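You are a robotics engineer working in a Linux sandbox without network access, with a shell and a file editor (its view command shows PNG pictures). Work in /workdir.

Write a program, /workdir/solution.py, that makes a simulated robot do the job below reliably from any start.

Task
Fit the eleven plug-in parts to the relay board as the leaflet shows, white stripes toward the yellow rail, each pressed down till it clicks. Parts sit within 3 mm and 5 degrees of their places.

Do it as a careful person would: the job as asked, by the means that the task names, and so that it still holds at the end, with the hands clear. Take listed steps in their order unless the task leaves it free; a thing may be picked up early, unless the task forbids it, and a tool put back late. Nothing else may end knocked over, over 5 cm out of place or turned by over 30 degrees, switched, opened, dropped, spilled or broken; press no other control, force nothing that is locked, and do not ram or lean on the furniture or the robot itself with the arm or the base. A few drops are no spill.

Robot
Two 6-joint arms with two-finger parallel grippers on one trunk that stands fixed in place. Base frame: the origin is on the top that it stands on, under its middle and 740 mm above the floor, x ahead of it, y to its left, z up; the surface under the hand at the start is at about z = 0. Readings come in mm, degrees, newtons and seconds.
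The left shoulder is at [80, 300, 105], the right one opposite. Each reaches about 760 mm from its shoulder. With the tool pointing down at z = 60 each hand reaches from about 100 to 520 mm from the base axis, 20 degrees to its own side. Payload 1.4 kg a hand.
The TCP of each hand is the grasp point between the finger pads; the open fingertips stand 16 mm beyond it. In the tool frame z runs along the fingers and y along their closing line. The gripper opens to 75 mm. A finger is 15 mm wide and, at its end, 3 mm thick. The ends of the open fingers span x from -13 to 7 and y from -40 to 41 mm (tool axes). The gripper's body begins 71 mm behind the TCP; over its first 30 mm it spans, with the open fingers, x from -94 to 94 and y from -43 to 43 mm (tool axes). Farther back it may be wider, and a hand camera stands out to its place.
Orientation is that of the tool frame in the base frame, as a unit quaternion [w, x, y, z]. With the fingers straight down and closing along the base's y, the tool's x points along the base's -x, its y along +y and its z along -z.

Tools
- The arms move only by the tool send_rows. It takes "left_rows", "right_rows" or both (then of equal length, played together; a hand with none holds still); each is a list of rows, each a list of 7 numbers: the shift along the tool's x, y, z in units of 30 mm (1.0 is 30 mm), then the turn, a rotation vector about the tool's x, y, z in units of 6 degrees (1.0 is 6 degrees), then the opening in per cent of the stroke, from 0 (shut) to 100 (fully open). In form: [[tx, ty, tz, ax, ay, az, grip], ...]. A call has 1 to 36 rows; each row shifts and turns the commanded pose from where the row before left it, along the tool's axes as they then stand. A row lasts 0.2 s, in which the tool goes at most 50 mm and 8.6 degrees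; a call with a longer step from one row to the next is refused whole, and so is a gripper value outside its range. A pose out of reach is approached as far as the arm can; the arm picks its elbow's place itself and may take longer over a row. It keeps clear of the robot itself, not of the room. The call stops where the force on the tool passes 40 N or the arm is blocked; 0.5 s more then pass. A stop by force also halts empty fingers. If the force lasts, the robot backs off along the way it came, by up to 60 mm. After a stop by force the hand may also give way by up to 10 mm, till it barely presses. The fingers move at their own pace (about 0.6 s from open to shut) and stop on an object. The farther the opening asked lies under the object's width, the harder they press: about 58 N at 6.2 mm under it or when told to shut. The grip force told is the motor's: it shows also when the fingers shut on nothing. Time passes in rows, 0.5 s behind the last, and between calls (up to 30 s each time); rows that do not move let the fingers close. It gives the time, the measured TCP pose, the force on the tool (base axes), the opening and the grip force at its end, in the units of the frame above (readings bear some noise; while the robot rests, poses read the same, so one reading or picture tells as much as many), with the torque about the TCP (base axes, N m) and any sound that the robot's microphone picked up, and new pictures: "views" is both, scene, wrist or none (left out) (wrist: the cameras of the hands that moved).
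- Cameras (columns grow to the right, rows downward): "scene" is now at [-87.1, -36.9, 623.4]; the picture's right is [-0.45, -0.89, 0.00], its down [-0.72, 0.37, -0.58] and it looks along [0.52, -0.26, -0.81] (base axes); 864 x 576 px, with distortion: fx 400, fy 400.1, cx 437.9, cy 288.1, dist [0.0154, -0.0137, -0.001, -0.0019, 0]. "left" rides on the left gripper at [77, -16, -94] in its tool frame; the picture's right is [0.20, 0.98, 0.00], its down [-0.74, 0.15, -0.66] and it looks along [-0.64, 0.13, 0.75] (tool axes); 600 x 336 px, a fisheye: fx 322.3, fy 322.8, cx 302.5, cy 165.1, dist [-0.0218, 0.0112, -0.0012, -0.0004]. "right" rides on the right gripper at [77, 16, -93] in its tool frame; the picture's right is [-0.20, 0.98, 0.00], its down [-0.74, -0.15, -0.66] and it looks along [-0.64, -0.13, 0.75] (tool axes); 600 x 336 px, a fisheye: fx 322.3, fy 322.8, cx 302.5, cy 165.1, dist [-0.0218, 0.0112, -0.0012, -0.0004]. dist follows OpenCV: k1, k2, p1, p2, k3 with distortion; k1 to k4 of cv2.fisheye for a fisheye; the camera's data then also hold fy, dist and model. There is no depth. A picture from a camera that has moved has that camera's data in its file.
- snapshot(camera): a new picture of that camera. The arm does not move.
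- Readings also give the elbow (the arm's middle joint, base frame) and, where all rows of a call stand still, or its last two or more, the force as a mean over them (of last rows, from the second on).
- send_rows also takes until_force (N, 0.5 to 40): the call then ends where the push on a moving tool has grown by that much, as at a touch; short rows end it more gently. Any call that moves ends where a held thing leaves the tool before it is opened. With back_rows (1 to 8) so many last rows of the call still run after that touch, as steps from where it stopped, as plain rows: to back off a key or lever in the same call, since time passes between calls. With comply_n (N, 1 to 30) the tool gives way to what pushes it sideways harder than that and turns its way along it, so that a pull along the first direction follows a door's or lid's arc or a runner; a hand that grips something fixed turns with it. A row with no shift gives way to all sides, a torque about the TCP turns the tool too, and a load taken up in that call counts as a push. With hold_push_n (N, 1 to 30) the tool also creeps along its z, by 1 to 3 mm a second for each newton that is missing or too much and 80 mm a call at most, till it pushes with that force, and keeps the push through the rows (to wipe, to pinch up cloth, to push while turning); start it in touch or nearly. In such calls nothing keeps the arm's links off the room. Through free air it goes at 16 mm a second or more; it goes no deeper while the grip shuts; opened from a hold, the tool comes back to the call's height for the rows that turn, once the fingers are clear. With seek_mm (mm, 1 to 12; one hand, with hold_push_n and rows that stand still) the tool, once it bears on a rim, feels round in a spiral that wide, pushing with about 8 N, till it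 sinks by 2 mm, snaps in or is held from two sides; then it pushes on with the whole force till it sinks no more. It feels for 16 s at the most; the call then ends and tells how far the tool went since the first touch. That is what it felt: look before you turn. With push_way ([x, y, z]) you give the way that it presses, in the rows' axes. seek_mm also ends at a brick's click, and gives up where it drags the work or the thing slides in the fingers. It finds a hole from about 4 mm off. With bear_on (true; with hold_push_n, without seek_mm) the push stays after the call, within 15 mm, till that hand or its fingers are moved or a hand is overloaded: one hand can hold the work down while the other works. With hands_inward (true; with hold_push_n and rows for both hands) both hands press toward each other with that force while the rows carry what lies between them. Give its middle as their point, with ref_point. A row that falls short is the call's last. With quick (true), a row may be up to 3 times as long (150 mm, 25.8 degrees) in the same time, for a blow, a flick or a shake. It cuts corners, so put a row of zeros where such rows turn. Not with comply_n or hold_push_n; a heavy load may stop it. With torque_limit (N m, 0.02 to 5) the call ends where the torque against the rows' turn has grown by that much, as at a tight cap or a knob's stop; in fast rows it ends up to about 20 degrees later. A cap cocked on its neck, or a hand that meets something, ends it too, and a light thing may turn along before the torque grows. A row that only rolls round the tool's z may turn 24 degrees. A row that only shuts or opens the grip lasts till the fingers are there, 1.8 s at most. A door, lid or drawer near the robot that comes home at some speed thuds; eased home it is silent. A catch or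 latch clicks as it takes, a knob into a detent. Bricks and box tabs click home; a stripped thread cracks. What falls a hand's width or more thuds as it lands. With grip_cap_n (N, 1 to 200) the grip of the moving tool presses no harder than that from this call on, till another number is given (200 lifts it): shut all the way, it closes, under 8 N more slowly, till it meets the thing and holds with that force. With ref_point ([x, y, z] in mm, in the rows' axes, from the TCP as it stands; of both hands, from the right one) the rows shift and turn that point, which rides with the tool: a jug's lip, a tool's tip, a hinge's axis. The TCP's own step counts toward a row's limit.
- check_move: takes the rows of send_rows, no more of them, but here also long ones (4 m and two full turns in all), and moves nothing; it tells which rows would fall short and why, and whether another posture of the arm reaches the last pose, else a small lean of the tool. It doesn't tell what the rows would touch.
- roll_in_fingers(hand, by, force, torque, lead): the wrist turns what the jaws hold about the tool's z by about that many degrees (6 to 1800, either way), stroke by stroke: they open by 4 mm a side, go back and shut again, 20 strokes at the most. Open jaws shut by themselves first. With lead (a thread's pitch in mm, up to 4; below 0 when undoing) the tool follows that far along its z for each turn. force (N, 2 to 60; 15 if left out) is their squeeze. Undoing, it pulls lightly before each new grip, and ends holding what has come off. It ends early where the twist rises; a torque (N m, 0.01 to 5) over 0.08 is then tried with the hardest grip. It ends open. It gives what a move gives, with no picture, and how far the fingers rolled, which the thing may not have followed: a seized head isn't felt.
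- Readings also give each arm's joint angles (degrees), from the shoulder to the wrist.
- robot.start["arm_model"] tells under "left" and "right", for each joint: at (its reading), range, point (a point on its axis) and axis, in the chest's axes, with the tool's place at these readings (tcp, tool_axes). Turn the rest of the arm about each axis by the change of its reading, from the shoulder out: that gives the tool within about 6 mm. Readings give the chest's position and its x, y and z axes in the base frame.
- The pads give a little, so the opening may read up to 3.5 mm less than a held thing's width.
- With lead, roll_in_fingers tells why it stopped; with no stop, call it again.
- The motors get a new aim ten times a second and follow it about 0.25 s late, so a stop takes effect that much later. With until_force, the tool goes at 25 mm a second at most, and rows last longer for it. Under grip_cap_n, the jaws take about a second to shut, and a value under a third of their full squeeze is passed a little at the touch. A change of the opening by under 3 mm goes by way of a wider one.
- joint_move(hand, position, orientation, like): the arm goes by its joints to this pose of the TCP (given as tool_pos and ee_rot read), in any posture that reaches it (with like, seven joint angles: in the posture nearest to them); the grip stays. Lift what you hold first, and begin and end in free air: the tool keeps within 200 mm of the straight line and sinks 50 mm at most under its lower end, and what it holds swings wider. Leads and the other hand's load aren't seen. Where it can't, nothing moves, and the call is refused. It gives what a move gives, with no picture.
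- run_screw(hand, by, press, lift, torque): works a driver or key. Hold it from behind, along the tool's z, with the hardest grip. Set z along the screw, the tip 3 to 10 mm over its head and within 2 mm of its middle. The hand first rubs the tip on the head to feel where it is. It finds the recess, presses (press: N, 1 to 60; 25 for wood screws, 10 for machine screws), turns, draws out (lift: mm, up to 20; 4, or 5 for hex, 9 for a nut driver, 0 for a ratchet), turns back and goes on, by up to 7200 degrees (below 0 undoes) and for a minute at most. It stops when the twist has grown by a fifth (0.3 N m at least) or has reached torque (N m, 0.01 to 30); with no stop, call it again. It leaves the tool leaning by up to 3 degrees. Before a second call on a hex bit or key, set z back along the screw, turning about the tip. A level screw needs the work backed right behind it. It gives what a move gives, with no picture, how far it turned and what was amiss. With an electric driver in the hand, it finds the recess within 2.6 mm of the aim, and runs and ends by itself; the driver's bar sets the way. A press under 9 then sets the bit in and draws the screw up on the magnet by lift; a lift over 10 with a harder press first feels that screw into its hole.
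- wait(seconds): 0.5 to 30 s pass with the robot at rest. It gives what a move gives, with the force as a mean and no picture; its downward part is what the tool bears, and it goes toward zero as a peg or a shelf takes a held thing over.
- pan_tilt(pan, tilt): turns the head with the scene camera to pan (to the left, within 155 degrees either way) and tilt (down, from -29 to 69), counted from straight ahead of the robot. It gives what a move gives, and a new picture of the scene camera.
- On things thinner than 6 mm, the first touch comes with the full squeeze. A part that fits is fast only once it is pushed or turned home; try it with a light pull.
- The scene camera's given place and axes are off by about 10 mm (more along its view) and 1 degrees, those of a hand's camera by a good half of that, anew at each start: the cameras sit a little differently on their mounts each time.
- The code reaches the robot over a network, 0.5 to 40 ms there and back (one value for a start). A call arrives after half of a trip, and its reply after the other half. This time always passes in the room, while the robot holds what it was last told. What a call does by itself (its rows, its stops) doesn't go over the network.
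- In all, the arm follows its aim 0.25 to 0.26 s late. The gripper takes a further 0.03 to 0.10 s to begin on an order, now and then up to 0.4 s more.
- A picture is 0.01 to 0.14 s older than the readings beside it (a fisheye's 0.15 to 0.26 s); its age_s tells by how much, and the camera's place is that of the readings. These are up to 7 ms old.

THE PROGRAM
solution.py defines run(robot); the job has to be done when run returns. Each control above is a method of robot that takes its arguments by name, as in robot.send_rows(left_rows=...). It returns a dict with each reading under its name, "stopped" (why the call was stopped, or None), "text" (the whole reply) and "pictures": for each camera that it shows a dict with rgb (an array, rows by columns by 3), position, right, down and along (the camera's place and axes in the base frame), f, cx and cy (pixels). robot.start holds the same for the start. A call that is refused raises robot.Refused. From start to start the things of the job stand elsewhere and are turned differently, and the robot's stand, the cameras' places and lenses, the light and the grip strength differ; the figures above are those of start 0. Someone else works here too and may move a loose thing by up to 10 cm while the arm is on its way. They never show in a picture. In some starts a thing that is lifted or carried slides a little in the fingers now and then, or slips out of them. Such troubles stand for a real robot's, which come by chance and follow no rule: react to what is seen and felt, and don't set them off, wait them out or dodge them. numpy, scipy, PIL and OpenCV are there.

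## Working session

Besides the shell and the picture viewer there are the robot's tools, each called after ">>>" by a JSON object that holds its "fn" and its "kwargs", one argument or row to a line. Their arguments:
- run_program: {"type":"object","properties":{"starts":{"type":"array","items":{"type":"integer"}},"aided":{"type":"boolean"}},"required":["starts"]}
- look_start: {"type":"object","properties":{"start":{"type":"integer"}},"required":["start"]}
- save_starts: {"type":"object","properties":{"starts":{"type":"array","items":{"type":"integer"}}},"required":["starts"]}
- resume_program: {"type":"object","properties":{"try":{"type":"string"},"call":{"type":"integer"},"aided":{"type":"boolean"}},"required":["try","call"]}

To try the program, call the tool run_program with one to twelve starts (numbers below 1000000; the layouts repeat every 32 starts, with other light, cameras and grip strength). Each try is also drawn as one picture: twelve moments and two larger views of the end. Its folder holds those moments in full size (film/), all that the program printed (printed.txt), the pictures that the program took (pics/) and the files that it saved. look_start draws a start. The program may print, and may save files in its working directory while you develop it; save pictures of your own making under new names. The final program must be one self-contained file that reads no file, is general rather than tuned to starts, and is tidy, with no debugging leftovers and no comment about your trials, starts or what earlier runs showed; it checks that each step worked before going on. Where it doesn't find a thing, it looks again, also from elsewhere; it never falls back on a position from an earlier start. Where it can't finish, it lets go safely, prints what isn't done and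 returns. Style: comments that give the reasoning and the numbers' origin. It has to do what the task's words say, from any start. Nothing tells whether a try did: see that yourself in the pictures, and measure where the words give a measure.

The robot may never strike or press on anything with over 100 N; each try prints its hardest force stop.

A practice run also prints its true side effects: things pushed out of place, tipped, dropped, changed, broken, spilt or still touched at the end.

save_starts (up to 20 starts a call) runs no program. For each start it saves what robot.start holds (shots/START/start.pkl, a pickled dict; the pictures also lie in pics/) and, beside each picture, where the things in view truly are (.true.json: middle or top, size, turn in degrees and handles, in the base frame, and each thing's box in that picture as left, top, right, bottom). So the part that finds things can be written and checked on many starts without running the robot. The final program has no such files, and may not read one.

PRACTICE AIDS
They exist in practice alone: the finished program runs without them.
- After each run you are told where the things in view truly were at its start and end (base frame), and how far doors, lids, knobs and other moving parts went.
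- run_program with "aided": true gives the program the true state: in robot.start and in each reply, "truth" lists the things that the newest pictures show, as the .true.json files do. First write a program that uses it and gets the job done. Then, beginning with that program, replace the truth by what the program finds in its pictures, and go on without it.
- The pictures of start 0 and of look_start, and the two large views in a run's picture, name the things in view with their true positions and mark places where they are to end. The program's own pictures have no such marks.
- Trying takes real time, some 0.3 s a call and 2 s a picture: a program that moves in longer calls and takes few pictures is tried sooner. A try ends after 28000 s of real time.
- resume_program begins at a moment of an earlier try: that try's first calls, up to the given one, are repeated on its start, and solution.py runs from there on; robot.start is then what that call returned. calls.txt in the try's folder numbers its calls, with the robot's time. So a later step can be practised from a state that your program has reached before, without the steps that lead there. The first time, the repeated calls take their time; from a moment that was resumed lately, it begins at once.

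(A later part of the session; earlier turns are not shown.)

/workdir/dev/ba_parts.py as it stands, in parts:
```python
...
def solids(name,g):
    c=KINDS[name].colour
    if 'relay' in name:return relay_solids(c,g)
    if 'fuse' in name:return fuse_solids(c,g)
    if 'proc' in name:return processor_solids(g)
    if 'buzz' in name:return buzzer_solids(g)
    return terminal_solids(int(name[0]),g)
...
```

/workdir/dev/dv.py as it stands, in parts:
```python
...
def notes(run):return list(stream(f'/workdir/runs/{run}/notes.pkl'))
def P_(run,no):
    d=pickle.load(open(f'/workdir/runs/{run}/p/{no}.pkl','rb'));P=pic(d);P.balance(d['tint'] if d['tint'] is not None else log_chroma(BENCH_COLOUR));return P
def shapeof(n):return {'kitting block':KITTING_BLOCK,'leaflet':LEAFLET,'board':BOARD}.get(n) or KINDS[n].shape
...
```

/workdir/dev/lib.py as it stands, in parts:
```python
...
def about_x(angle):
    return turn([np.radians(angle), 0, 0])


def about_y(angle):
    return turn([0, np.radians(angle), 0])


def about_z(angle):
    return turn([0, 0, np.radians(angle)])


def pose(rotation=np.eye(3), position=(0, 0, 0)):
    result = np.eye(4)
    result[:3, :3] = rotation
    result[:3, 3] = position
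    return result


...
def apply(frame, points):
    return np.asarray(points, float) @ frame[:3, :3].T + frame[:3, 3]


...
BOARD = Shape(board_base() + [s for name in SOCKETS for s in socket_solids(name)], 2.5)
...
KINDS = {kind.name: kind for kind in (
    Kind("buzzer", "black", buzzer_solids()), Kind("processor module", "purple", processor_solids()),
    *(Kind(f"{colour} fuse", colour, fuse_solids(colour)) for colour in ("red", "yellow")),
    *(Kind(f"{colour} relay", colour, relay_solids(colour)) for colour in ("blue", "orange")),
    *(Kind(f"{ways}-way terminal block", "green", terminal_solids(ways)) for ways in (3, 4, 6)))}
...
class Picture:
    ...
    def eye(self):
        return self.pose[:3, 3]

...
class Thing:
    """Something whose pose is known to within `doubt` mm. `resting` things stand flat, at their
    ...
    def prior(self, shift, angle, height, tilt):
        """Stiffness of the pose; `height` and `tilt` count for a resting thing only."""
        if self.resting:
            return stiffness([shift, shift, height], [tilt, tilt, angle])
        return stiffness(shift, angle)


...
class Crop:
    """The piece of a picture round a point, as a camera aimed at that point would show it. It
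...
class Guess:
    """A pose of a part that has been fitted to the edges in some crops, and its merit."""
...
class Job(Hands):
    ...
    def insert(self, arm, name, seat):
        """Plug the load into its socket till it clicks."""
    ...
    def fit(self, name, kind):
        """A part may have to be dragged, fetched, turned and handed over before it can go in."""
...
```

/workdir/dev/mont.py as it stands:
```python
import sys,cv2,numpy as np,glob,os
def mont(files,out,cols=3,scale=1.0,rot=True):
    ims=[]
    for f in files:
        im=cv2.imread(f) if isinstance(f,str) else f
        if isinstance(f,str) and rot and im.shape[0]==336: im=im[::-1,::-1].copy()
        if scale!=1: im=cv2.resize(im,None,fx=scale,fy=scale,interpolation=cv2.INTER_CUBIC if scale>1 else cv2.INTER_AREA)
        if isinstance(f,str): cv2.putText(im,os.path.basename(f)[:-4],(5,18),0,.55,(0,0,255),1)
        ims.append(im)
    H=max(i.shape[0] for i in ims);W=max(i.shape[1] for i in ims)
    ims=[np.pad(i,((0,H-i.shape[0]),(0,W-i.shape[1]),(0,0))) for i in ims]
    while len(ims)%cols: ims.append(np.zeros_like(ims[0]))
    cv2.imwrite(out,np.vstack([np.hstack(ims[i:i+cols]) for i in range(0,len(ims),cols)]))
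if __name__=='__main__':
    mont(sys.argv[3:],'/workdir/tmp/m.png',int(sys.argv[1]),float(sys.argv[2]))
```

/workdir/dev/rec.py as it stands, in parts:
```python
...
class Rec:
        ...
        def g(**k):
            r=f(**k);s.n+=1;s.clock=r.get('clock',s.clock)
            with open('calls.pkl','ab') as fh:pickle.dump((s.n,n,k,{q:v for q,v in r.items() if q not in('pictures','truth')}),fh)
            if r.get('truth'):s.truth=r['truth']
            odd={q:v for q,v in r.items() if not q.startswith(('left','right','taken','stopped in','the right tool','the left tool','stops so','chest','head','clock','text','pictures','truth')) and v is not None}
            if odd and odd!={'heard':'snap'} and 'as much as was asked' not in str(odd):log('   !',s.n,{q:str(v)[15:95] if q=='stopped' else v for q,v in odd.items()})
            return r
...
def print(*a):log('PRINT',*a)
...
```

```bash
cd /workdir; awk '/^== F1/,/^== F2/' runs/036_start74/log.txt | cut -c1-260
```

```text
== F1 call 179 pic 42 t 403 cpu 89
inspect 46 red [338.3 -86.3  12. ] -> red fuse [336.5 -69.1  10. ] yaw -127 tilt 75 | true red fuse [333.0, -66.0, 9.0] 51.0 109
  recheck 47 [ 1.6  0.2 -0.4  0.1 -2.7 -0.6] 0.78/0.57/676 red fuse [338.  -68.9   9.6] yaw -128 tilt 78 | true red fuse [333.0, -66.0, 9.0] 51.0 109
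  picked 199 right  width 29.1 of 30.0 [-0.  -2.  14.2] [-0.  -1.  -0.3]
  load 48 True [-0.3  0.2  0.7  0.4  3.  -0.2] 0.89/0.42/645 0.80/0.25/645
  load 49 True [-0.5  0.1  0.4  0.5  1.8 -0.4] 0.51/0.59/414 0.54/0.69/435
  approach 210 short 5.2 [-0.3 -3.1  8.6]
  recheck 50 [-1.1 -4.4  0.1 -0.1 -0.2 -2.7] 0.86/0.37/649 red fuse [ 260.9 -432.6    4.2] yaw 164 tilt 87 | true red fuse [263.0, -422.0, 5.0] -17.0 88
  set down 214
  recheck 51 [-0.1  4.3  1.7 -0.1 -0.  -0.6] 0.79/0.56/750 red fuse [ 260.8 -428.3    5.9] yaw 163 tilt 87 | true red fuse [263.0, -422.0, 5.0] -17.0 88
  picked 223 right  width 28.0 of 30.0 [ 0.   0.  20.2] [-0.  -0.8 -0.6]
  load 52 True [ 0.8  0.3 -0.6  0.2  0.6  0.1] 0.63/0.52/586 0.73/0.54/613
  load 53 True [-0.4 -0.   0.  -0.1  0.1  0.1] 0.92/0.46/766 0.91/0.36/751
  load 54 True [-0.1 -0.   0.2  0.  -0.3 -0.3] 0.89/0.50/751 0.89/0.46/762
   ! 240 {'stopped': '3 (right hand): the arm was blocked; the commanded pose is now the measured one'}
  push 241 red fuse True 3:7.3 o3:7.3 7:5.6 12:1.9 17:-1.0 22:8.2 end [ 7.   2.1  8.8  0.3 -3.1  1.1] F [ 0.4 -0.2 -0.2] z [ 0.6  0.6 -0.6]
  pressed on 255 red fuse False 
PRINT setback at F1: the red fuse does not click in F1
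 X 258 55 recheck the red fuse is not where it was 0.60/0.22/280
 X 258 55 pick the red fuse is not where it was 0.60/0.22/280
PRINT setback at F1: the red fuse is not where it was
inspect 57 red [ 411.1 -142.7   36. ] -> red fuse [ 411.9 -123.2   34.7] yaw -31 tilt 115 | true red fuse [412.0, -123.0, 34.0] -31.0 116
  recheck 58 [-0.   0.5 -0.4 -1.3  0.5 -0.3] 0.48/0.87/563 red fuse [ 411.9 -122.7   34.4] yaw -31 tilt 114 | true red fuse [412.0, -123.0, 34.0] -31.0 116
  picked 273 right  width 27.9 of 30.0 [-0. -2. 18.] [-0.  -1.   0.3]
  load 59 True [-0.3  0.1 -0.8 -0.2  0.6  0.6] 0.64/0.74/643 0.57/0.47/540
PRINT setback at F1: the red fuse cannot go anywhere as it is held
  approach 279 short 6.0 [-0.2 -1.5  6.9]
  aside 281 {} [  53.3 -138.3   11.2]
inspect 61 red [  53.3 -138.3   11.2] -> red fuse [  51.8 -125.6    4.5] yaw 134 tilt 88 | true red fuse [53.0, -126.0, 5.0] -46.0 88
  recheck 62 [ 0.2 -1.3  1.4  0.3 -0.3 -0.2] 0.92/0.67/892 red fuse [  52.  -126.9    5.9] yaw 134 tilt 89 | true red fuse [53.0, -126.0, 5.0] -46.0 88
  picked 294 right  width 28.0 of 30.0 [ 0.  2. 18.] [0.  1.  0.3]
  load 63 True [ 0.1  0.3 -0.4  0.  -1.4 -0.2] 0.91/0.57/807 0.91/0.57/814
  load 64 True [-0.2  0.1 -0.3  0.   2.2 -0.2] 0.89/0.49/763 0.89/0.52/770
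  approach 303 short 6.5 [0.4 0.3 7.9]
  recheck 65 [-0.7 -0.5  1.2 -0.2  0.2 -0.4] 0.92/0.71/901 red fuse [ 262.  -424.9    5.3] yaw -15 tilt 88 | true red fuse [262.0, -424.0, 5.0] 165.0 88
  set down 307
  recheck 66 [-0.6  0.  -0.4  0.1 -0.1  0.3] 0.50/0.84/579 red fuse [ 261.4 -424.9    4.9] yaw -14 tilt 87 | true red fuse [262.0, -424.0, 5.0] 165.0 88
  picked 315 right  width 29.2 of 30.0 [-0.  -1.  19.5] [ 0.   0.8 -0.6]
  load 67 True [ 0.   0.   0.4 -0.1 -0.7  0.3] 0.48/0.80/533 0.48/0.80/534
  load 68 True [ 0.3  0.1 -0.1  0.2 -0.1  0.3] 0.88/0.89/868 0.88/0.71/843
  load 69 True [-0.1  0.1  0.1  0.3  0.3  0.1] 0.92/0.81/868 0.93/0.62/846
  push 331 red fuse True 3:6.8 o3:4.9 7:1.5 12:-3.5! end [-2.6 -1.1 -3.7  0.   1.4 -0.7] F [1.1 0.8 9.8] z [ 0.5  0.5 -0.7]
  seated 70 red fuse True 0.64/0.77/682 0.64/0.77/682
== F2 call 337 pic 70 t 660 cpu 132
```

```bash
cd /workdir; cat src/22_parts.py src/52_locate.py
```

```text
# Part frame: origin under the middle of the pins' ends, z up, the white stripe toward -y.
# The first solid of each part is its body, whose underside comes to rest in the socket.

def stripe(half, ys, z):
    return box("white", span(0, half), ys, (z - 0.5, z + 0.1))


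def relay_solids(colour):
    return ([box(colour, span(0, 10.3), span(0, 13.5), (6.5, 38)), stripe(9.1, (-12.2, -7), 38)]
            + [box("metal", span(x, 2), span(y, 0.4), (0, 9)) for x, y, _ in SLOTS["K"]])


def fuse_solids(colour):
    return ([box(colour, span(0, 14.4), span(0, 3.85), (6.5, 24.8)),
             box(colour, span(0, 15), span(0, 4.7), (24.8, 28))]
            + [box("metal", span(x, 4.1), span(0, 0.4), (0, 9)) for x, _, _ in SLOTS["F"]])


def processor_solids():
    return ([box("purple", span(0, 20), span(0, 12.2), (6.75, 23.4)), stripe(18.1, (-12, -7.4), 23.4),
             box("metal", span(0, 12), (-5.4, 9.5), (22.4, 26))]
            + [box("pins", span(x, half - 0.6), span(y, 0.4), (0, 7)) for x, y, half in SLOTS["U"]])


def buzzer_solids():
    return ([box("black", span(0, 10.3), span(0, 14), (7, 18.35)), stripe(9.15, (-12.9, -8.1), 18.35),
             cylinder("black", 0, 3.2, 9.86, (17.35, 31), 20)]
            + [box("metal", span(x, 1.3), span(y, 0.4), (0, 7)) for x, y, _ in SLOTS["B"]])


def terminal_solids(ways):
    half = 2.5 * ways
    solids = [box("green", span(0, half), span(0, 7.1), (9.9, 26)), stripe(half - 0.6, (-6.8, -2.55), 26),
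              box("green", span(0, half), (-3.4, 5), (0, 9.9)), box("green", span(0, 1.1), (5, 6.75), (0, 9.9))]
    for x in 5 * np.arange(ways) - 2.5 * (ways - 1):
        solids += [box("hole", span(x, 1.5), (-7.2, -6), (12.5, 18.5)),
                   cylinder("pins", x, 2.8, 1.9, (25, 26.1), 6)]
    return solids


def spread_directions(count):
    heights = 1 - (2 * np.arange(count) + 1) / count
    angles = np.arange(count) * np.pi * (3 - 5 ** 0.5)
    rings = np.sqrt(1 - heights ** 2)
    return np.c_[rings * np.cos(angles), rings * np.sin(angles), heights]


def axes_along(direction):
    """Some right-handed axes whose z is the given unit vector."""
    x = unit(np.cross([0.12, 0.99, 0.07], direction))
    return np.array([x, np.cross(direction, x), direction]).T


SIGHT_LINES = spread_directions(300)


# The ways in which a box can lie flat: on its foot, on its four sides, on its top.
LYING = np.array([np.eye(3), about_x(90), about_x(-90), about_y(90), about_y(-90), about_x(180)])
BOX_TURNS = Rotation.create_group("O").as_matrix()


def turn_between(start, end):
    return Rotation.align_vectors([end], [start])[0].as_matrix()


class Kind:
    """A kind of part. A fuse has no stripe and fits either way round."""

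    def __init__(self, name, colour, solids):
        self.name, self.colour, self.shape = name, colour, Shape(solids, 1.5)
        self.striped = any(material == "white" for material, _ in solids)

    def lying(self):
        """LYING for this part, each on the largest face of its hull that is nearly level then."""
        hull = ConvexHull(self.shape.hull)
        a, b, c = hull.points[hull.simplices.T]
        normals, areas = hull.equations[:, :3], np.linalg.norm(np.cross(b - a, c - a), axis=1)
        areas = (normals @ normals.T > 0.9999) @ areas
        return np.array([turn_between(way @ normals[np.argmax(areas * (normals @ way[2] < -0.99))], -UP) @ way
                         for way in LYING])

    def aspects(self):
        """Along each of SIGHT_LINES: 400 evenly spread points that show, taken from the part's
        middle, their materials, and the area that they cover together (mm2)."""
        shape, distance = self.shape, 170
        spread = (np.arange(1, 801)[:, None] * [0.7548777, 0.5698403]) % 1
        points, materials, areas = [], [], []
        for line in SIGHT_LINES:
            axes, eye = axes_along(line), shape.middle - distance * line
            local = (shape.corners - eye) @ axes
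            flat = local[:, :2] / local[:, 2:]
            rays = unit(np.c_[flat.min(0) + spread * np.ptp(flat, axis=0), np.ones(800)]) @ axes.T
            depth, face = shape.cast(eye, rays)
            hits = np.resize(np.flatnonzero(face >= 0), 400)
            points.append(eye + rays[hits] * depth[hits, None] - shape.middle)
            materials.append(shape.material[face[hits]])
            areas.append((face >= 0).mean() * np.ptp(flat, axis=0).prod() * distance ** 2)
        return np.array(points, np.float32), np.array(materials), np.array(areas)


KINDS = {kind.name: kind for kind in (
    Kind("buzzer", "black", buzzer_solids()), Kind("processor module", "purple", processor_solids()),
    *(Kind(f"{colour} fuse", colour, fuse_solids(colour)) for colour in ("red", "yellow")),
    *(Kind(f"{colour} relay", colour, relay_solids(colour)) for colour in ("blue", "orange")),
    *(Kind(f"{ways}-way terminal block", "green", terminal_solids(ways)) for ways in (3, 4, 6)))}
# The leaflet's steps 2 to 5, in its order (step 1 shows the bare board).
STEPS = [{"BZ1": "buzzer", "U1": "processor module"},
         {"F1": "red fuse", "F2": "yellow fuse"},
         {"K1": "blue relay", "K2": "orange relay", "K3": "orange relay", "K4": "blue relay"},
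         {"X1": "3-way terminal block", "X2": "6-way terminal block", "X3": "4-way terminal block"}]
PARTS = {name: kind for step in STEPS for name, kind in step.items()}


def seat_of(name, kind):
    """A part's pose on the board when it is home in the named socket, and the height of the
    socket's rim in the part's frame."""
    x, y, _, _, rim, _ = SOCKETS[name]
    underside = kind.shape.solids[0][1][:, 2].min()
    # A terminal block's plug, which is 0.8 mm off its middle, ends 2 mm over the PCB.
    place = (x, y - 0.8, PCB_TOP + 2) if name[0] == "X" else (x, y, SOCKET_FLOOR - underside)
    return pose(position=place), PCB_TOP + rim - place[2]

# ------------------------------------------------------------------- a part's full pose

class Crop:
    """The piece of a picture round a point, as a camera aimed at that point would show it. It
    scores poses of a part by how well each pixel that the part would cover suits its material."""

    HALF, PITCH = 80, 0.6      # pixels, and mm a pixel at the point's distance

    def __init__(self, picture, point, colour, bodies=()):
        self.picture, self.eye = picture, picture.eye
        self.distance = np.linalg.norm(point - self.eye)
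        self.axes, self.focal = axes_along(unit(point - self.eye)), self.distance / self.PITCH
        steps = np.arange(-self.HALF, self.HALF + 1.0)
        self.rays = unit(np.stack(np.meshgrid(steps, steps, self.focal), -1)[:, :, 0]) @ self.axes.T
        pixels = picture.project(self.eye + self.rays)
        rgb = picture.sample(picture.rgb, pixels)
        # Nothing can be told where a known body is in front, or behind in the part's own colour.
        few = self.rays[::2, ::2]
        bodies = [*picture.fingers, *bodies]
        depth, body, material, _ = (a.reshape(*few.shape[:2], -1) for a in cast(bodies, self.eye, few.reshape(-1, 3)))
        alike = np.isin(material, [MATERIAL[name] for name in LOOKS_LIKE.get(colour, (colour,))])
        hidden = (depth < self.distance - 15) | ((body >= 0) & (body < len(picture.fingers)) & (depth < self.distance + 15))

        def widened(mask, by=5):
            return cv2.dilate(cv2.resize(mask.astype(np.float32), rgb.shape[:2]), np.ones((by, by)))

        on_block = widened(material == MATERIAL["pink"], 25)
        own, bench, pink = loose_likeness(rgb, colour, on_block), likeness(rgb, "bench"), likeness(rgb, "pink")
        white = likeness(rgb, "white") * (1 - own)
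        # White that is wider than any stripe (5 mm) is a lamp mirrored in the part, unless paper or
        # steel is behind it, or it may be the processor's heat sink.
        glare = cv2.morphologyEx(white, cv2.MORPH_OPEN, np.ones((13, 13))) * (colour != "purple")
        glare *= 1 - widened(np.isin(material, [MATERIAL["paper"], MATERIAL["steel"]]), 9)
        alike, shown = widened(alike), picture.shows(pixels, 1)
        doubtful = np.maximum(widened(hidden) * (1 - own * (1 - alike)), 0)
        self.own = own * (1 - alike) * shown
        ground = np.maximum(bench, 0.7 * pink * on_block) * (1 - own)
        other = np.clip(1 - own - ground - white, 0, 1)
        maps = np.zeros((len(MATERIAL), *own.shape), np.float32)
        maps[MATERIAL[colour]] = self.own + 0.15 * own * alike - ground - 0.9 * white + 1.5 * glare - 0.4 * other
        maps[MATERIAL["white"]] = 2.5 * white - 1.9 * glare - 1.5 * own - ground - 0.2 * other
        maps[MATERIAL["metal"]] = 0.8 * (white + other) - 0.5 * own - 0.6 * ground
        maps[MATERIAL["pins"]] = 0.5 * (white + other) + 0.4 * own - 0.2 * ground
        maps[MATERIAL["hole"]] = 2.5 * ramp(-rgb[..., 1], -60, -40) * (1 - 0.6 * own) - 0.3 * own - ground - white
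        maps *= shown * (1 - doubtful)
        maps[:, [0, -1]] = maps[:, :, [0, -1]] = -0.5
        self.maps, self.white = maps, (white - glare) * (1 - doubtful) * shown
        self.telling = shown * (1 - doubtful) * (1 - 0.85 * alike)

    def seeds(self):
        """Rays to the thickest patches of the part's colour, the most central first."""
        thick = cv2.GaussianBlur(self.own, (0, 0), 8 / self.PITCH)
        rows, columns = np.nonzero((thick == cv2.dilate(thick, np.ones((21, 21)))) & (thick > 0.12))
        order = np.argsort(np.hypot(rows - self.HALF, columns - self.HALF))
        return self.rays[rows[order], columns[order]]

    def scores(self, kind, rotations, middles, count):
        """Scores of many poses, from `count` points of the nearest aspect; mm2 that suit."""
        points, materials, areas = kind.aspects
        offsets = middles - self.eye
        aspect = (np.einsum("nji,nj->ni", rotations, offsets) @ SIGHT_LINES.T).argmax(1)
        to_camera = (np.swapaxes(rotations, 1, 2) @ self.axes).astype(np.float32)
        local = points[aspect, :count] @ to_camera + (offsets @ self.axes).astype(np.float32)[:, None]
        pixels = (local[..., :2] * (self.focal / local[..., 2:]) + (self.HALF + 0.5)).astype(np.int32)
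        np.clip(pixels, 0, 2 * self.HALF, out=pixels)
        values = self.maps[materials[aspect, :count], pixels[..., 1], pixels[..., 0]]
        return values.mean(1) * areas[aspect] * self.distance ** 2 / (offsets ** 2).sum(1)

    def likeliest(self, kind, frame, shifts, axis, angles, pivot):
        """The best of the poses that a frame takes by these shifts and turns about an axis."""
        turned = np.array([twisted(frame, np.r_[0, 0, 0, np.radians(angle) * axis], pivot) for angle in angles])
        rotations = np.repeat(turned[:, :3, :3], len(shifts), 0)
        middles = ((turned @ [*kind.shape.middle, 1])[:, None, :3] + shifts).reshape(-1, 3)
        best = self.scores(kind, rotations, middles, 400).argmax()
        return pose(rotations[best], middles[best] - rotations[best] @ kind.shape.middle)

    def score(self, kind, frame):
        """The exact score of one pose, the best that it could be, and the stripe's area seen."""
        _, body, material, _ = cast([(kind.shape, frame)], self.eye, self.rays.reshape(-1, 3))
        covered = np.flatnonzero(body == 0)
        values = self.maps.reshape(len(MATERIAL), -1)[material[covered], covered]
        on_stripe = covered[material[covered] == MATERIAL["white"]]
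        sums = values.sum(), self.telling.ravel()[covered].sum(), self.white.ravel()[on_stripe].sum()
        return np.array(sums) * self.PITCH ** 2


# What else in the models has a part's colour.
LOOKS_LIKE = {"black": ("black", "finger", "hole"), "green": ("green", "pcb", "header"),
              "yellow": ("yellow", "rail")}


def first_guesses(kind, crop, ray, ground):
    """All attitudes in steps of 15 degrees, each resting where the ray meets the part's middle.
    The ray may miss that by 6 mm, so the flat ones, which are likeliest, are also tried beside it."""
    spins = np.array([about_z(angle) for angle in range(0, 360, 15)])
    aimed = np.array([axes_along(line).T for line in SIGHT_LINES[::2]])
    askew = (axes_along(ray) @ spins[:, None] @ aimed).reshape(-1, 3, 3)
    flat = (spins[:, None] @ kind.lying).reshape(-1, 3, 3)
    beside = unit(crop.distance * ray + grid_in((-6, -6, 0), (6, 6, 0), 3) @ axes_along(ray).T)
    rotations = np.vstack([askew, np.repeat(flat, len(beside), 0)])
    rays = np.vstack([np.tile(ray, (len(askew), 1)), np.tile(beside, (len(flat), 1))])
    heights = -(rotations[:, 2] @ (kind.shape.hull - kind.shape.middle).T).min(1)
    level = ground(crop.eye + ray * (12 - crop.eye[2]) / min(ray[2], -0.1))
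    reach = (heights + level - crop.eye[2]) / np.minimum(rays[:, 2], -0.1)
    return rotations, crop.eye + rays * reach[:, None]


def twins(crop, rotations, middles):
    """A box looks much the same in its 24 attitudes: these of each pose, and shifted a little."""
    attitudes = (rotations[:, None] @ BOX_TURNS).reshape(-1, 3, 3)
    shifts = grid_in((-6, -6, 0), (6, 6, 0), 3) @ crop.axes.T
    return np.repeat(attitudes, len(shifts), 0), (np.repeat(middles, 24, 0)[:, None] + shifts).reshape(-1, 3)


def climb(rate, rotations, middles, stages, rng):
    """Keep the best poses and let each try random small changes. A stage is (poses kept, tries
    of each, points scored, spread in mm, spread in degrees)."""
    for keep, tries, count, shift, angle in stages:
        best = np.argsort(-rate(rotations, middles, count))
        if keep < 100:
            best = distinct(rotations, middles, best, keep)
        rotations, middles = rotations[best[:keep]], middles[best[:keep]]
        for _ in range(3):
            changes = rng.normal(size=(len(middles), tries, 6)) * rng.uniform(0.2, 1.3, (len(middles), tries, 1))
            changes[:, 0] = 0
            changes[:, 1::3, 3:] = 0
            changes[:, 2::3, 3:5] = 0
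            turns = Rotation.from_rotvec(np.radians(angle) * changes[..., 3:].reshape(-1, 3)).as_matrix()
            tried = (turns @ np.repeat(rotations, tries, 0), (middles[:, None] + shift * changes[..., :3]).reshape(-1, 3))
            best = rate(*tried, count).reshape(-1, tries).argmax(1) + tries * np.arange(len(middles))
            rotations, middles = tried[0][best], tried[1][best]
    rates = rate(rotations, middles, 400)
    best = distinct(rotations, middles, np.argsort(-rates), len(rates))
    return rotations[best], middles[best], rates[best]


def distinct(rotations, middles, order, most):
    """The first poses in this order that differ from all before them by 20 degrees or 6 mm."""
    kept = []
    while len(order) and len(kept) < most:
        kept.append(order[0])
        cosines = ((rotations[order] * rotations[kept[-1]]).sum((1, 2)) - 1) / 2
        order = order[(cosines < 0.94) | (np.linalg.norm(middles[order] - middles[kept[-1]], axis=1) > 6)]
    return np.array(kept)


def laid_flat(kind, frame, ground):
    """The nearest pose in which the part lies flat, if the given one is close to it."""
    up = frame[2, :3]
    lying = max(kind.lying, key=lambda rotation: rotation[2] @ up)
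    axes = turn_between(frame[:3, :3] @ lying[2], UP) @ frame[:3, :3]
    middle = apply(frame, kind.shape.middle)
    flat = pose(axes, middle - axes @ kind.shape.middle)
    corners = apply(flat, kind.shape.hull)
    feet = corners[corners[:, 2] < corners[:, 2].min() + 1]
    drop = ground(feet).min() - corners[:, 2].min()
    return shifted(flat, drop * UP) if lying[2] @ up > np.cos(np.radians(12)) and abs(drop) < 8 else None


class Guess:
    """A pose of a part that has been fitted to the edges in some crops, and its merit."""

    def __init__(self, kind, frame, resting, crops, bodies, prior=None):
        self.kind, self.resting, self.start = kind, resting, frame
        if prior is None:
            prior = stiffness([4, 4, 1], [0.7, 0.7, 8]) if resting else stiffness(4, 6)
        self.fit = Fit([crop.picture for crop in crops], kind.shape, frame, prior, (5, 4, 3, 2, 2), bodies,
                       glossy=kind.colour)
        self.pose, self.middle = self.fit.pose, apply(self.fit.pose, kind.shape.middle)
        area, most, self.stripe = sum(crop.score(kind, self.pose) for crop in crops)
        self.filled, self.telling = min(area / max(most, 100), 1), most / len(crops)
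        self.merit = (area + most * 0.3 * self.fit.share) / len(crops) * (1.02 if resting else 1)


def locate(kinds, pictures, point, bodies, ground):
    """Guesses, best first, at the part that the pictures show near a point. `ground` gives the
    height of what it may rest on; `bodies` are the known things around it."""
    crops = [Crop(picture, point, kinds[0].colour, bodies) for picture in pictures]
    lead = max(crops, key=lambda crop: crop.own.sum())
    rng, found = np.random.default_rng(0), []
    for kind in kinds:
        def rate(rotations, middles, count, kind=kind):
            corners = (kind.shape.hull - kind.shape.middle) @ np.swapaxes(rotations, 1, 2) + middles[:, None]
            hovering = np.abs((corners[..., 2] - ground(corners)).min(1))
            suits = sum(crop.scores(kind, rotations, middles, count) for crop in crops) / len(crops)
            return suits - 6 * np.clip(hovering - 1.5, 0, 15)

        for ray in lead.seeds()[:1]:
            fine = [(14, 18, 400, 1.0, 3), (10, 18, 400, 0.5, 2)]
            first = climb(rate, *first_guesses(kind, lead, ray, ground),
                          [(500, 5, 64, 2.5, 5), (60, 10, 160, 1.5, 5), fine[0]], rng)
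            starts = map(np.concatenate, zip(first, twins(lead, first[0][:2], first[1][:2])))
            found += [(merit, kind, pose(rotation, middle - rotation @ kind.shape.middle))
                      for rotation, middle, merit in zip(*climb(rate, *starts, [(40, 10, 160, 1.5, 4), *fine], rng))]
    found.sort(key=lambda entry: -entry[0])
    guesses = []
    for merit, kind, frame in found[:6]:
        if merit > max(0.85 * found[0][0], 30):
            flat = laid_flat(kind, frame, ground)
            guesses.append(Guess(kind, frame, False, crops, bodies))
            if flat is not None:
                guesses.append(Guess(kind, flat, True, crops, bodies))
    return sorted(guesses, key=lambda guess: -guess.merit)
```

```bash
cd /workdir; export OMP_NUM_THREADS=1 OPENBLAS_NUM_THREADS=1; cat dev/see.py; cat dev/dv.py; cat dev/bench_recheck.py; SC=0.9 python3 dev/see.py 036_74:43,44,45,46,47,48,50,51,53
```

```text
# see.py run:no[,no..] ... -> tmp/m.png : pictures with the known things' outlines (as of the time of the picture) and noted fits
import sys;sys.path.insert(0,'/workdir/dev')
from dv import *
ims=[];sc=float(os.environ.get('SC',0.85))
for a in sys.argv[1:]:
    run,nos=a.split(':');run=run.replace('_','_start')
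    N=notes(run) if os.path.exists(f'runs/{run}/notes.pkl') else []
    for no in nos.split(','):
      for no in (range(int(no.split('-')[0]),int(no.split('-')[-1])+1)):
        P=P_(run,no);things=[(shapeof(n),T) for n,T in P.things]+[(BOARD,P.board)]*(P.board is not None)
        pts=np.vstack([outline(P,S,T)[::2] for S,T in things]+[np.zeros((0,2))]);extra=[np.zeros((0,2))]
        for n,p,tool,what,kn,T in N:
            if n==no:P.pose=p;extra.append(outline(P,BOARD if what=='board' else KINDS[kn].shape,T))
        s=sc*(1 if P.fisheye else 600/864)
        im=show(P,[pts,np.vstack(extra)] if not os.environ.get('RAW') else [],s)[:int(336*sc*1.0) if P.fisheye else None]
        im=cv2.resize(im,(int(600*sc),int(336*sc)));ims.append(label(im,f'{run} {no} {P.camera} {P.by[-2 if P.by[-1] in ("snap","overlook") else -1]} c{P.call}'))
n=int(os.environ.get('N',3))
while len(ims)%n:ims.append(ims[0]*0)
cv2.imwrite('tmp/m.png',np.vstack([np.hstack(ims[i:i+n]) for i in range(0,len(ims),n)]))
import os,sys,pickle,json,glob,time
os.environ['OMP_NUM_THREADS']='1';os.environ['OPENBLAS_NUM_THREADS']='1'
sys.path.insert(0,'/workdir/dev');os.chdir('/workdir')
from lib import *
import lib
from mont import mont
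np.set_printoptions(precision=2,suppress=True,linewidth=200)
def shot(s): return pickle.load(open(f'/workdir/shots/{s}/start.pkl','rb'))
def truth(s):
    seen={}
    for c in ['scene','right','left']:
        for th in json.load(open(f'/workdir/shots/{s}/pics/000_{c}.true.json'))['things']: seen.setdefault((th['name'],tuple(th['centre'])),th)
    return list(seen.values())
def show(P,pts=(),sc=2,crop=None,gamma=.8):
    im=P.rgb;o=np.zeros(2)
    if crop is not None:
        c,r=crop;o=np.round(c).astype(int)-r
        im=np.pad(im,((2*r,2*r),(2*r,2*r),(0,0)))[max(0,o[1]+2*r):max(0,o[1]+4*r),max(0,o[0]+2*r):max(0,o[0]+4*r)]
        if im.shape[:2]!=(2*r,2*r): im=np.zeros((2*r,2*r,3),np.float32)
    im=cv2.resize(im[:,:,::-1],None,fx=sc,fy=sc,interpolation=cv2.INTER_CUBIC)
    im=np.clip((np.maximum(im,0)/255.)**gamma*255,0,255).astype(np.uint8)
    for uv,col in zip(pts,[(0,0,255),(255,0,255),(0,255,255),(255,255,0)]*9):
        for u in np.reshape(uv,(-1,2))-o:
            if np.abs(u).max()<5000:cv2.circle(im,(int((u[0]+.5)*sc*16-8),int((u[1]+.5)*sc*16-8)),12,col,-1,cv2.LINE_AA,4)
    return im
def outline(P,S,T,others=()):
    e=Edges(P,S,T,others);return P.project(apply(T,e.local))
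def label(im,t,y=14): 
    cv2.putText(im,str(t),(3,y),0,.45,(0,0,0),3);cv2.putText(im,str(t),(3,y),0,.45,(255,255,255),1);return im
def rec(run): return pickle.load(open(f'/workdir/runs/{run}/rec.pkl','rb'))
def pic(d,tints=None):
    P=Picture.__new__(Picture);P.__dict__.update(d);P.fingers=[];P.weighed=False
    if P.camera!='scene':P.finger_shape=finger_shape(round(P.width,1));P.fingers=[(P.finger_shape,P.tool)]
    if tints:P.balance(tints[P.camera])
    return P
class Stub:
    def __init__(s,start):s.start=start;s.truth=None
def cell_of(D):
    c=Cell(Stub(D['start']))
    for h in c.arms:c.arms[h].errors=D['errors'][h].copy()
    c.survey.mounts={k:v.copy() for k,v in D['mounts'].items()};c.tints=D['tints']
    c.board=Thing('board',BOARD,D['board'],doubt=2);c.leaflet=Thing('l',LEAFLET,D['leaflet'],doubt=5);c.wall=D['wall']
    return c
RUNS8=[f'008_start{s}' for s in(1,2,6,18,21,31)]
def part_views(runs=RUNS8):
    out=[]
    for run in runs:
        D=rec(run)
        for i,p in enumerate(D['pics']):
            if isinstance(p['tag'],tuple):
                P=pic(p,D['tints']);P.run=run;P.i=i;P.t=p['tag'][1];P.c=np.array(P.t['centre']);out.append(P)
    return out
NAME={'plug-in buzzer':'buzzer','three-way terminal block':'3-way terminal block','four-way terminal block':'4-way terminal block','six-way terminal block':'6-way terminal block'}
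def kind_of(t):return KINDS[NAME.get(t['name'],t['name'])]
def kinds_like(k):return [q for q in KINDS.values() if q.colour==k.colour]
def wire(P,k,T):
    S=k.shape;pts=apply(T,S.edge_points);d=np.linalg.norm(pts-P.eye,axis=1)
    return P.project(pts[cast([(S,T)],P.eye,unit(pts-P.eye))[0]>d-.5])
def stream(path):
    f=open(path,'rb')
    while True:
        try:yield pickle.load(f)
        except EOFError:return
def calls(run):return {c[0]:c[1:] for c in stream(f'/workdir/runs/{run}/calls.pkl')}
def notes(run):return list(stream(f'/workdir/runs/{run}/notes.pkl'))
def P_(run,no):
    d=pickle.load(open(f'/workdir/runs/{run}/p/{no}.pkl','rb'));P=pic(d);P.balance(d['tint'] if d['tint'] is not None else log_chroma(BENCH_COLOUR));return P
def shapeof(n):return {'kitting block':KITTING_BLOCK,'leaflet':LEAFLET,'board':BOARD}.get(n) or KINDS[n].shape
def load_state(path):
    class U(pickle.Unpickler):
        def persistent_load(s,i):return None if i[0]=='robot' else getattr(lib,i[1]) if i[0]=='g' else KINDS[i[1]] if i[0]=='kind' else KINDS[i[1]].shape
        def find_class(s,m,n):return ValueError if n=='Refused' else getattr(lib,n) if hasattr(lib,n) and not m.startswith(('numpy','collections','builtins')) else super().find_class(m,n)
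    return U(open('/workdir/runs/'+path.replace('_','_start',1),'rb')).load()
FAM=[(335,-300,-90),(335,-200,-90),(449.1,-187.4,-45),(378.3,-187.4,-45),(378.3,-116.7,-45),(378.3,-258.1,-45)]
def placed(k,c,yaw,way=0,level=0):
    R=about_z(yaw)@k.lying[way];return pose(R,np.r_[c[:2],level]-[*(R@k.shape.middle)[:2],(k.shape.hull@R[2]).min()])
def synth(s):
    "a cell built from the truth of a layout (nominal calibration); lying parts get a guessed side"
    c=Job(Stub(shot(s)));T=truth(s)
    ks=[t for t in T if t['name']=='kitting block'];c.kitting=[Thing('kitting block',KITTING_BLOCK,pose(about_z(t['yaw']),(*t['centre'][:2],0)),doubt=1.5) for t in ks]
    f=BOARDS[s];c.board=Thing('board',BOARD,pose(about_z(f[2]),(*f[:2],0)),doubt=1)
    L=[t for t in T if t['name']=='leaflet']
    lf=pose(about_z(L[0]['yaw']),(*L[0]['centre'][:2],0)) if L else c.board.pose@pose(position=(0,300,0))
    c.leaflet=Thing('leaflet',LEAFLET,lf,doubt=5);c.wall=apply(inverse(c.board.pose)@lf,(0,96.5,0))[1]+30
    for t in T:
        if t['name'] in('kitting block','leaflet') or 'board' in t['name']:continue
        k=kind_of(t);way=0 if t['tilt']<20 else 5 if t['tilt']>160 else min(range(1,5),key=lambda w:abs(apply(placed(k,np.zeros(3),0,w),k.shape.middle)[2]-t['centre'][2]))
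        c.parts.append(Thing(k,k.shape,placed(k,np.array(t['centre']),t['yaw'],way),True,1))
    for a in c.arms.values():a.read=PARKED[a.hand].copy();a.parked=True
    x,y=BENCH_GRID[...,0],BENCH_GRID[...,1];c.bare=c.on_bench(BENCH_GRID)&(x>60)
    return c
def board_of(s):
    p=Job(Stub(shot(s)));p.first_look();return min(FAM,key=lambda f:np.linalg.norm(p.board.pose[:2,3]-f[:2]))
if os.path.exists('/workdir/dev/boards.pkl'):BOARDS=pickle.load(open('/workdir/dev/boards.pkl','rb'))
# recheck on all recorded close pictures -> tmp/rc_<tag>.pkl
import sys;sys.path.insert(0,'/workdir/dev')
from dv import *
out={};runs=sorted(glob.glob('runs/027_*')+glob.glob('runs/021_*'))+sys.argv[2:]
for run in runs:
    run=run[5:];N={n[0]:n for n in notes(run) if n[3]=='part'}
    for no in range(1,len(glob.glob(f'runs/{run}/p/*'))+1):
        d=pickle.load(open(f'runs/{run}/p/{no}.pkl','rb'))
        if d['by'][-2:][0] not in('reach_for','set_down') or d['by'][-1]!='snap':continue
        P=P_(run,no);aim=apply(P.tool,(0,0,45));L=[(n,T) for n,T in P.things if n in KINDS]
        if not L:continue
        n,T=min(L,key=lambda e:np.linalg.norm(apply(e[1],KINDS[e[0]].shape.middle)-aim));k=KINDS[n]
        if np.linalg.norm(apply(T,k.shape.middle)-aim)>60:continue
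        if no in N:P.pose=N[no][1];P.tool=N[no][2];P.fingers=[(P.finger_shape,P.tool)]
        part=Thing(k,k.shape,T,True,1);bodies=[(shapeof(m),U) for m,U in P.things if U is not T]+[(BOARD,P.board)]
        crop=Crop(P,part.middle,k.colour,bodies)
        moved=crop.likeliest(k,T,grid_in((-12,-12,0),(12,12,0),2),UP,(-6,0,6),part.middle)
        g=max((Guess(k,s,True,[crop],bodies,part.prior(2.5,3,1.2,.7)) for s in(T,moved)),key=lambda g:g.filled+1.5*g.fit.share)
        out[run,no]=(n,g.filled,g.fit.share,g.pose,no in N)
pickle.dump(out,open(f'tmp/rc_{sys.argv[1]}.pkl','wb'));print(len(out))
```

View /workdir/tmp/m.png

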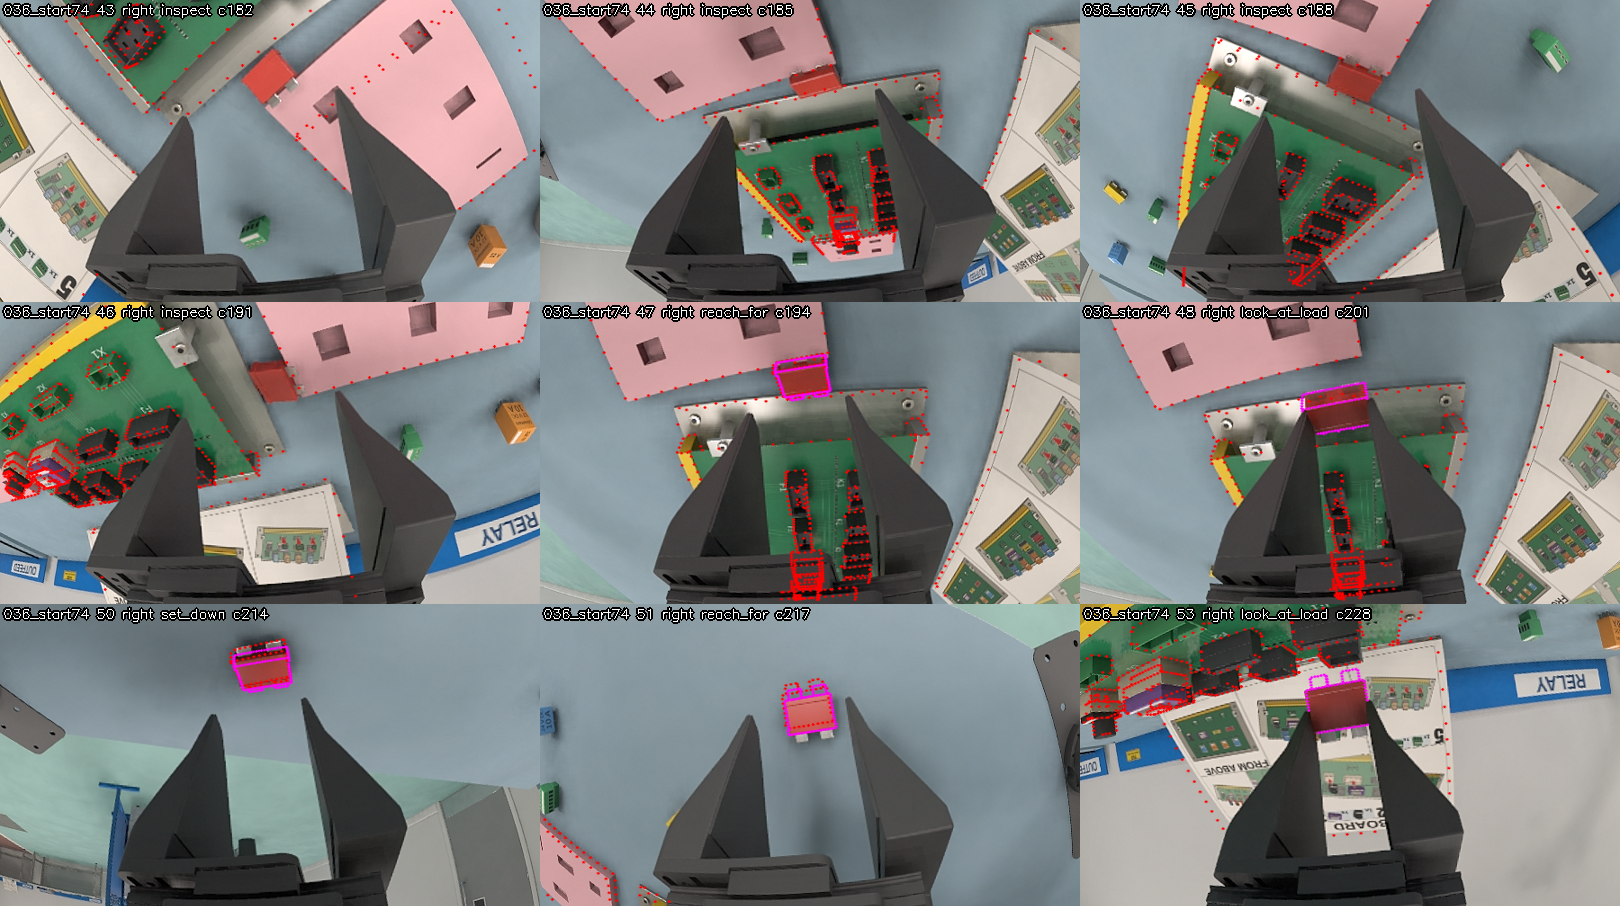

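```bash
cd /workdir; export OMP_NUM_THREADS=1 OPENBLAS_NUM_THREADS=1; cat > tmp/tw.py <<'E'
import sys;sys.path.insert(0,'/workdir/dev')
from dv import *
out=[]
for run in sorted(glob.glob('runs/036_*')+glob.glob('runs/033_*')+glob.glob('runs/027_*')):
    run=run[5:];N={n[0]:n for n in notes(run) if n[3]=='part'}
    for no,n in N.items():
        P=P_(run,no);P.pose=n[1];P.tool=n[2];P.fingers=[(P.finger_shape,P.tool)];k=KINDS[n[4]];T=n[5];m=apply(T,k.shape.middle)
        bodies=[(shapeof(a),U) for a,U in P.things if not(a==k.name and np.linalg.norm(apply(U,k.shape.middle)-m)<20)]+[(BOARD,P.board)]
        crop=Crop(P,m,k.colour,bodies)
        body=np.vstack([p for mat,p in k.shape.solids if mat==k.colour]) if not k.striped else k.shape.solids[0][1]
        c=(body.min(0)+body.max(0))/2
        part=Thing(k,k.shape,T,True,1)
        gs=[Guess(k,T@pose(R,c-R@c),True,[crop],bodies,part.prior(1.5,2,1.2,.7)) for R in (np.eye(3),about_x(180),about_y(180),about_z(180))]
        r=[g.merit/max(gs[0].merit,1) for g in gs[1:]]
        if not k.striped:r=r[:2]
        out.append((max(r),run,no,k.name,np.round(r,2),'%.0f %.2f/%.2f'%(gs[0].merit,gs[0].filled,gs[0].fit.share),['%.2f/%.2f'%(g.filled,g.fit.share) for g in gs[1:]]))
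out.sort(key=lambda e:-e[0]);print(len(out))
for e in out[:30]:print(*e[1:])
E
timeout 560 python3 tmp/tw.py
```

```text
345
036_start74 50 red fuse [1.24 1.24] 678 0.86/0.38 ['0.90/0.72', '0.90/0.72', '0.86/0.38']
036_start74 51 red fuse [1.22 1.22] 744 0.78/0.58 ['0.92/0.81', '0.92/0.81', '0.78/0.58']
027_start32 63 yellow fuse [1.07 1.07] 554 0.81/0.37 ['0.88/0.46', '0.88/0.46', '0.81/0.37']
036_start95 110 orange relay [0.99 0.99 1.02] 670 0.96/0.27 ['0.99/0.33', '0.99/0.33', '0.96/0.23']
036_start95 49 processor module [0.73 0.63 1.01] 1129 0.84/0.40 ['0.61/0.32', '0.50/0.22', '0.80/0.35']
027_start19 162 blue relay [1.01 1.01 0.97] 314 0.24/0.82 ['0.24/0.83', '0.24/0.83', '0.23/0.79']
027_start10 48 red fuse [1.01 1.01] 556 0.76/0.50 ['0.78/0.54', '0.78/0.54', '0.76/0.50']
027_start19 285 6-way terminal block [0.31 0.31 1.01] 606 0.95/0.44 ['0.28/0.22', '0.30/0.13', '0.93/0.52']
036_start95 53 processor module [0.96 0.97 1.01] 1001 0.83/0.37 ['0.83/0.37', '0.79/0.41', '0.86/0.37']
027_start19 141 blue relay [0.99 1.   0.91] 839 0.82/0.84 ['0.82/0.85', '0.82/0.85', '0.75/0.76']
027_start19 290 6-way terminal block [0.29 0.23 1.  ] 513 0.86/0.41 ['0.26/0.14', '0.23/0.02', '0.83/0.46']
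027_start19 178 blue relay [0.97 1.   0.8 ] 696 0.71/0.81 ['0.68/0.81', '0.70/0.81', '0.55/0.70']
027_start19 295 6-way terminal block [0.27 0.27 0.99] 629 0.91/0.47 ['0.27/0.18', '0.27/0.14', '0.98/0.34']
036_start74 47 red fuse [0.98 0.98] 695 0.79/0.56 ['0.75/0.52', '0.75/0.52', '0.78/0.56']
027_start19 137 blue relay [0.9  0.94 0.97] 1197 0.79/0.66 ['0.78/0.46', '0.81/0.51', '0.80/0.56']
027_start19 274 6-way terminal block [0.27 0.26 0.97] 644 0.97/0.70 ['0.26/0.22', '0.26/0.21', '0.95/0.63']
036_start95 44 processor module [0.35 0.16 0.97] 1363 0.89/0.80 ['0.23/0.54', '0.06/0.40', '0.85/0.80']
027_start19 174 blue relay [0.94 0.95 0.97] 992 0.78/0.64 ['0.78/0.61', '0.79/0.65', '0.76/0.60']
027_start19 169 blue relay [0.87 0.87 0.96] 738 0.49/0.65 ['0.40/0.49', '0.41/0.47', '0.48/0.58']
033_start29 99 blue relay [0.87 0.88 0.96] 1133 0.83/0.64 ['0.74/0.53', '0.75/0.53', '0.79/0.66']
033_start29 96 blue relay [0.86 0.88 0.96] 1201 0.88/0.69 ['0.79/0.50', '0.79/0.54', '0.84/0.66']
027_start19 144 blue relay [0.87 0.89 0.96] 1141 0.73/0.66 ['0.69/0.45', '0.72/0.48', '0.72/0.54']
027_start19 159 blue relay [0.91 0.95 0.93] 862 0.65/0.69 ['0.63/0.52', '0.64/0.62', '0.63/0.53']
027_start19 155 blue relay [0.76 0.83 0.95] 750 0.45/0.67 ['0.36/0.45', '0.40/0.48', '0.43/0.64']
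036_start74 58 red fuse [0.95 0.95] 579 0.49/0.86 ['0.52/0.55', '0.52/0.55', '0.49/0.87']
027_start19 148 blue relay [0.87 0.88 0.95] 1022 0.70/0.81 ['0.62/0.51', '0.62/0.55', '0.69/0.68']
036_start80 117 blue relay [0.64 0.64 0.94] 504 0.43/0.50 ['0.31/0.20', '0.31/0.19', '0.41/0.44']
036_start95 52 processor module [0.8  0.69 0.94] 1240 0.84/0.70 ['0.71/0.44', '0.57/0.39', '0.73/0.62']
027_start15 107 orange relay [0.92 0.94 0.8 ] 1363 0.91/0.94 ['0.84/0.83', '0.85/0.85', '0.76/0.66']
027_start13 46 yellow fuse [0.94 0.94] 738 0.81/0.64 ['0.79/0.47', '0.79/0.47', '0.81/0.64']
```

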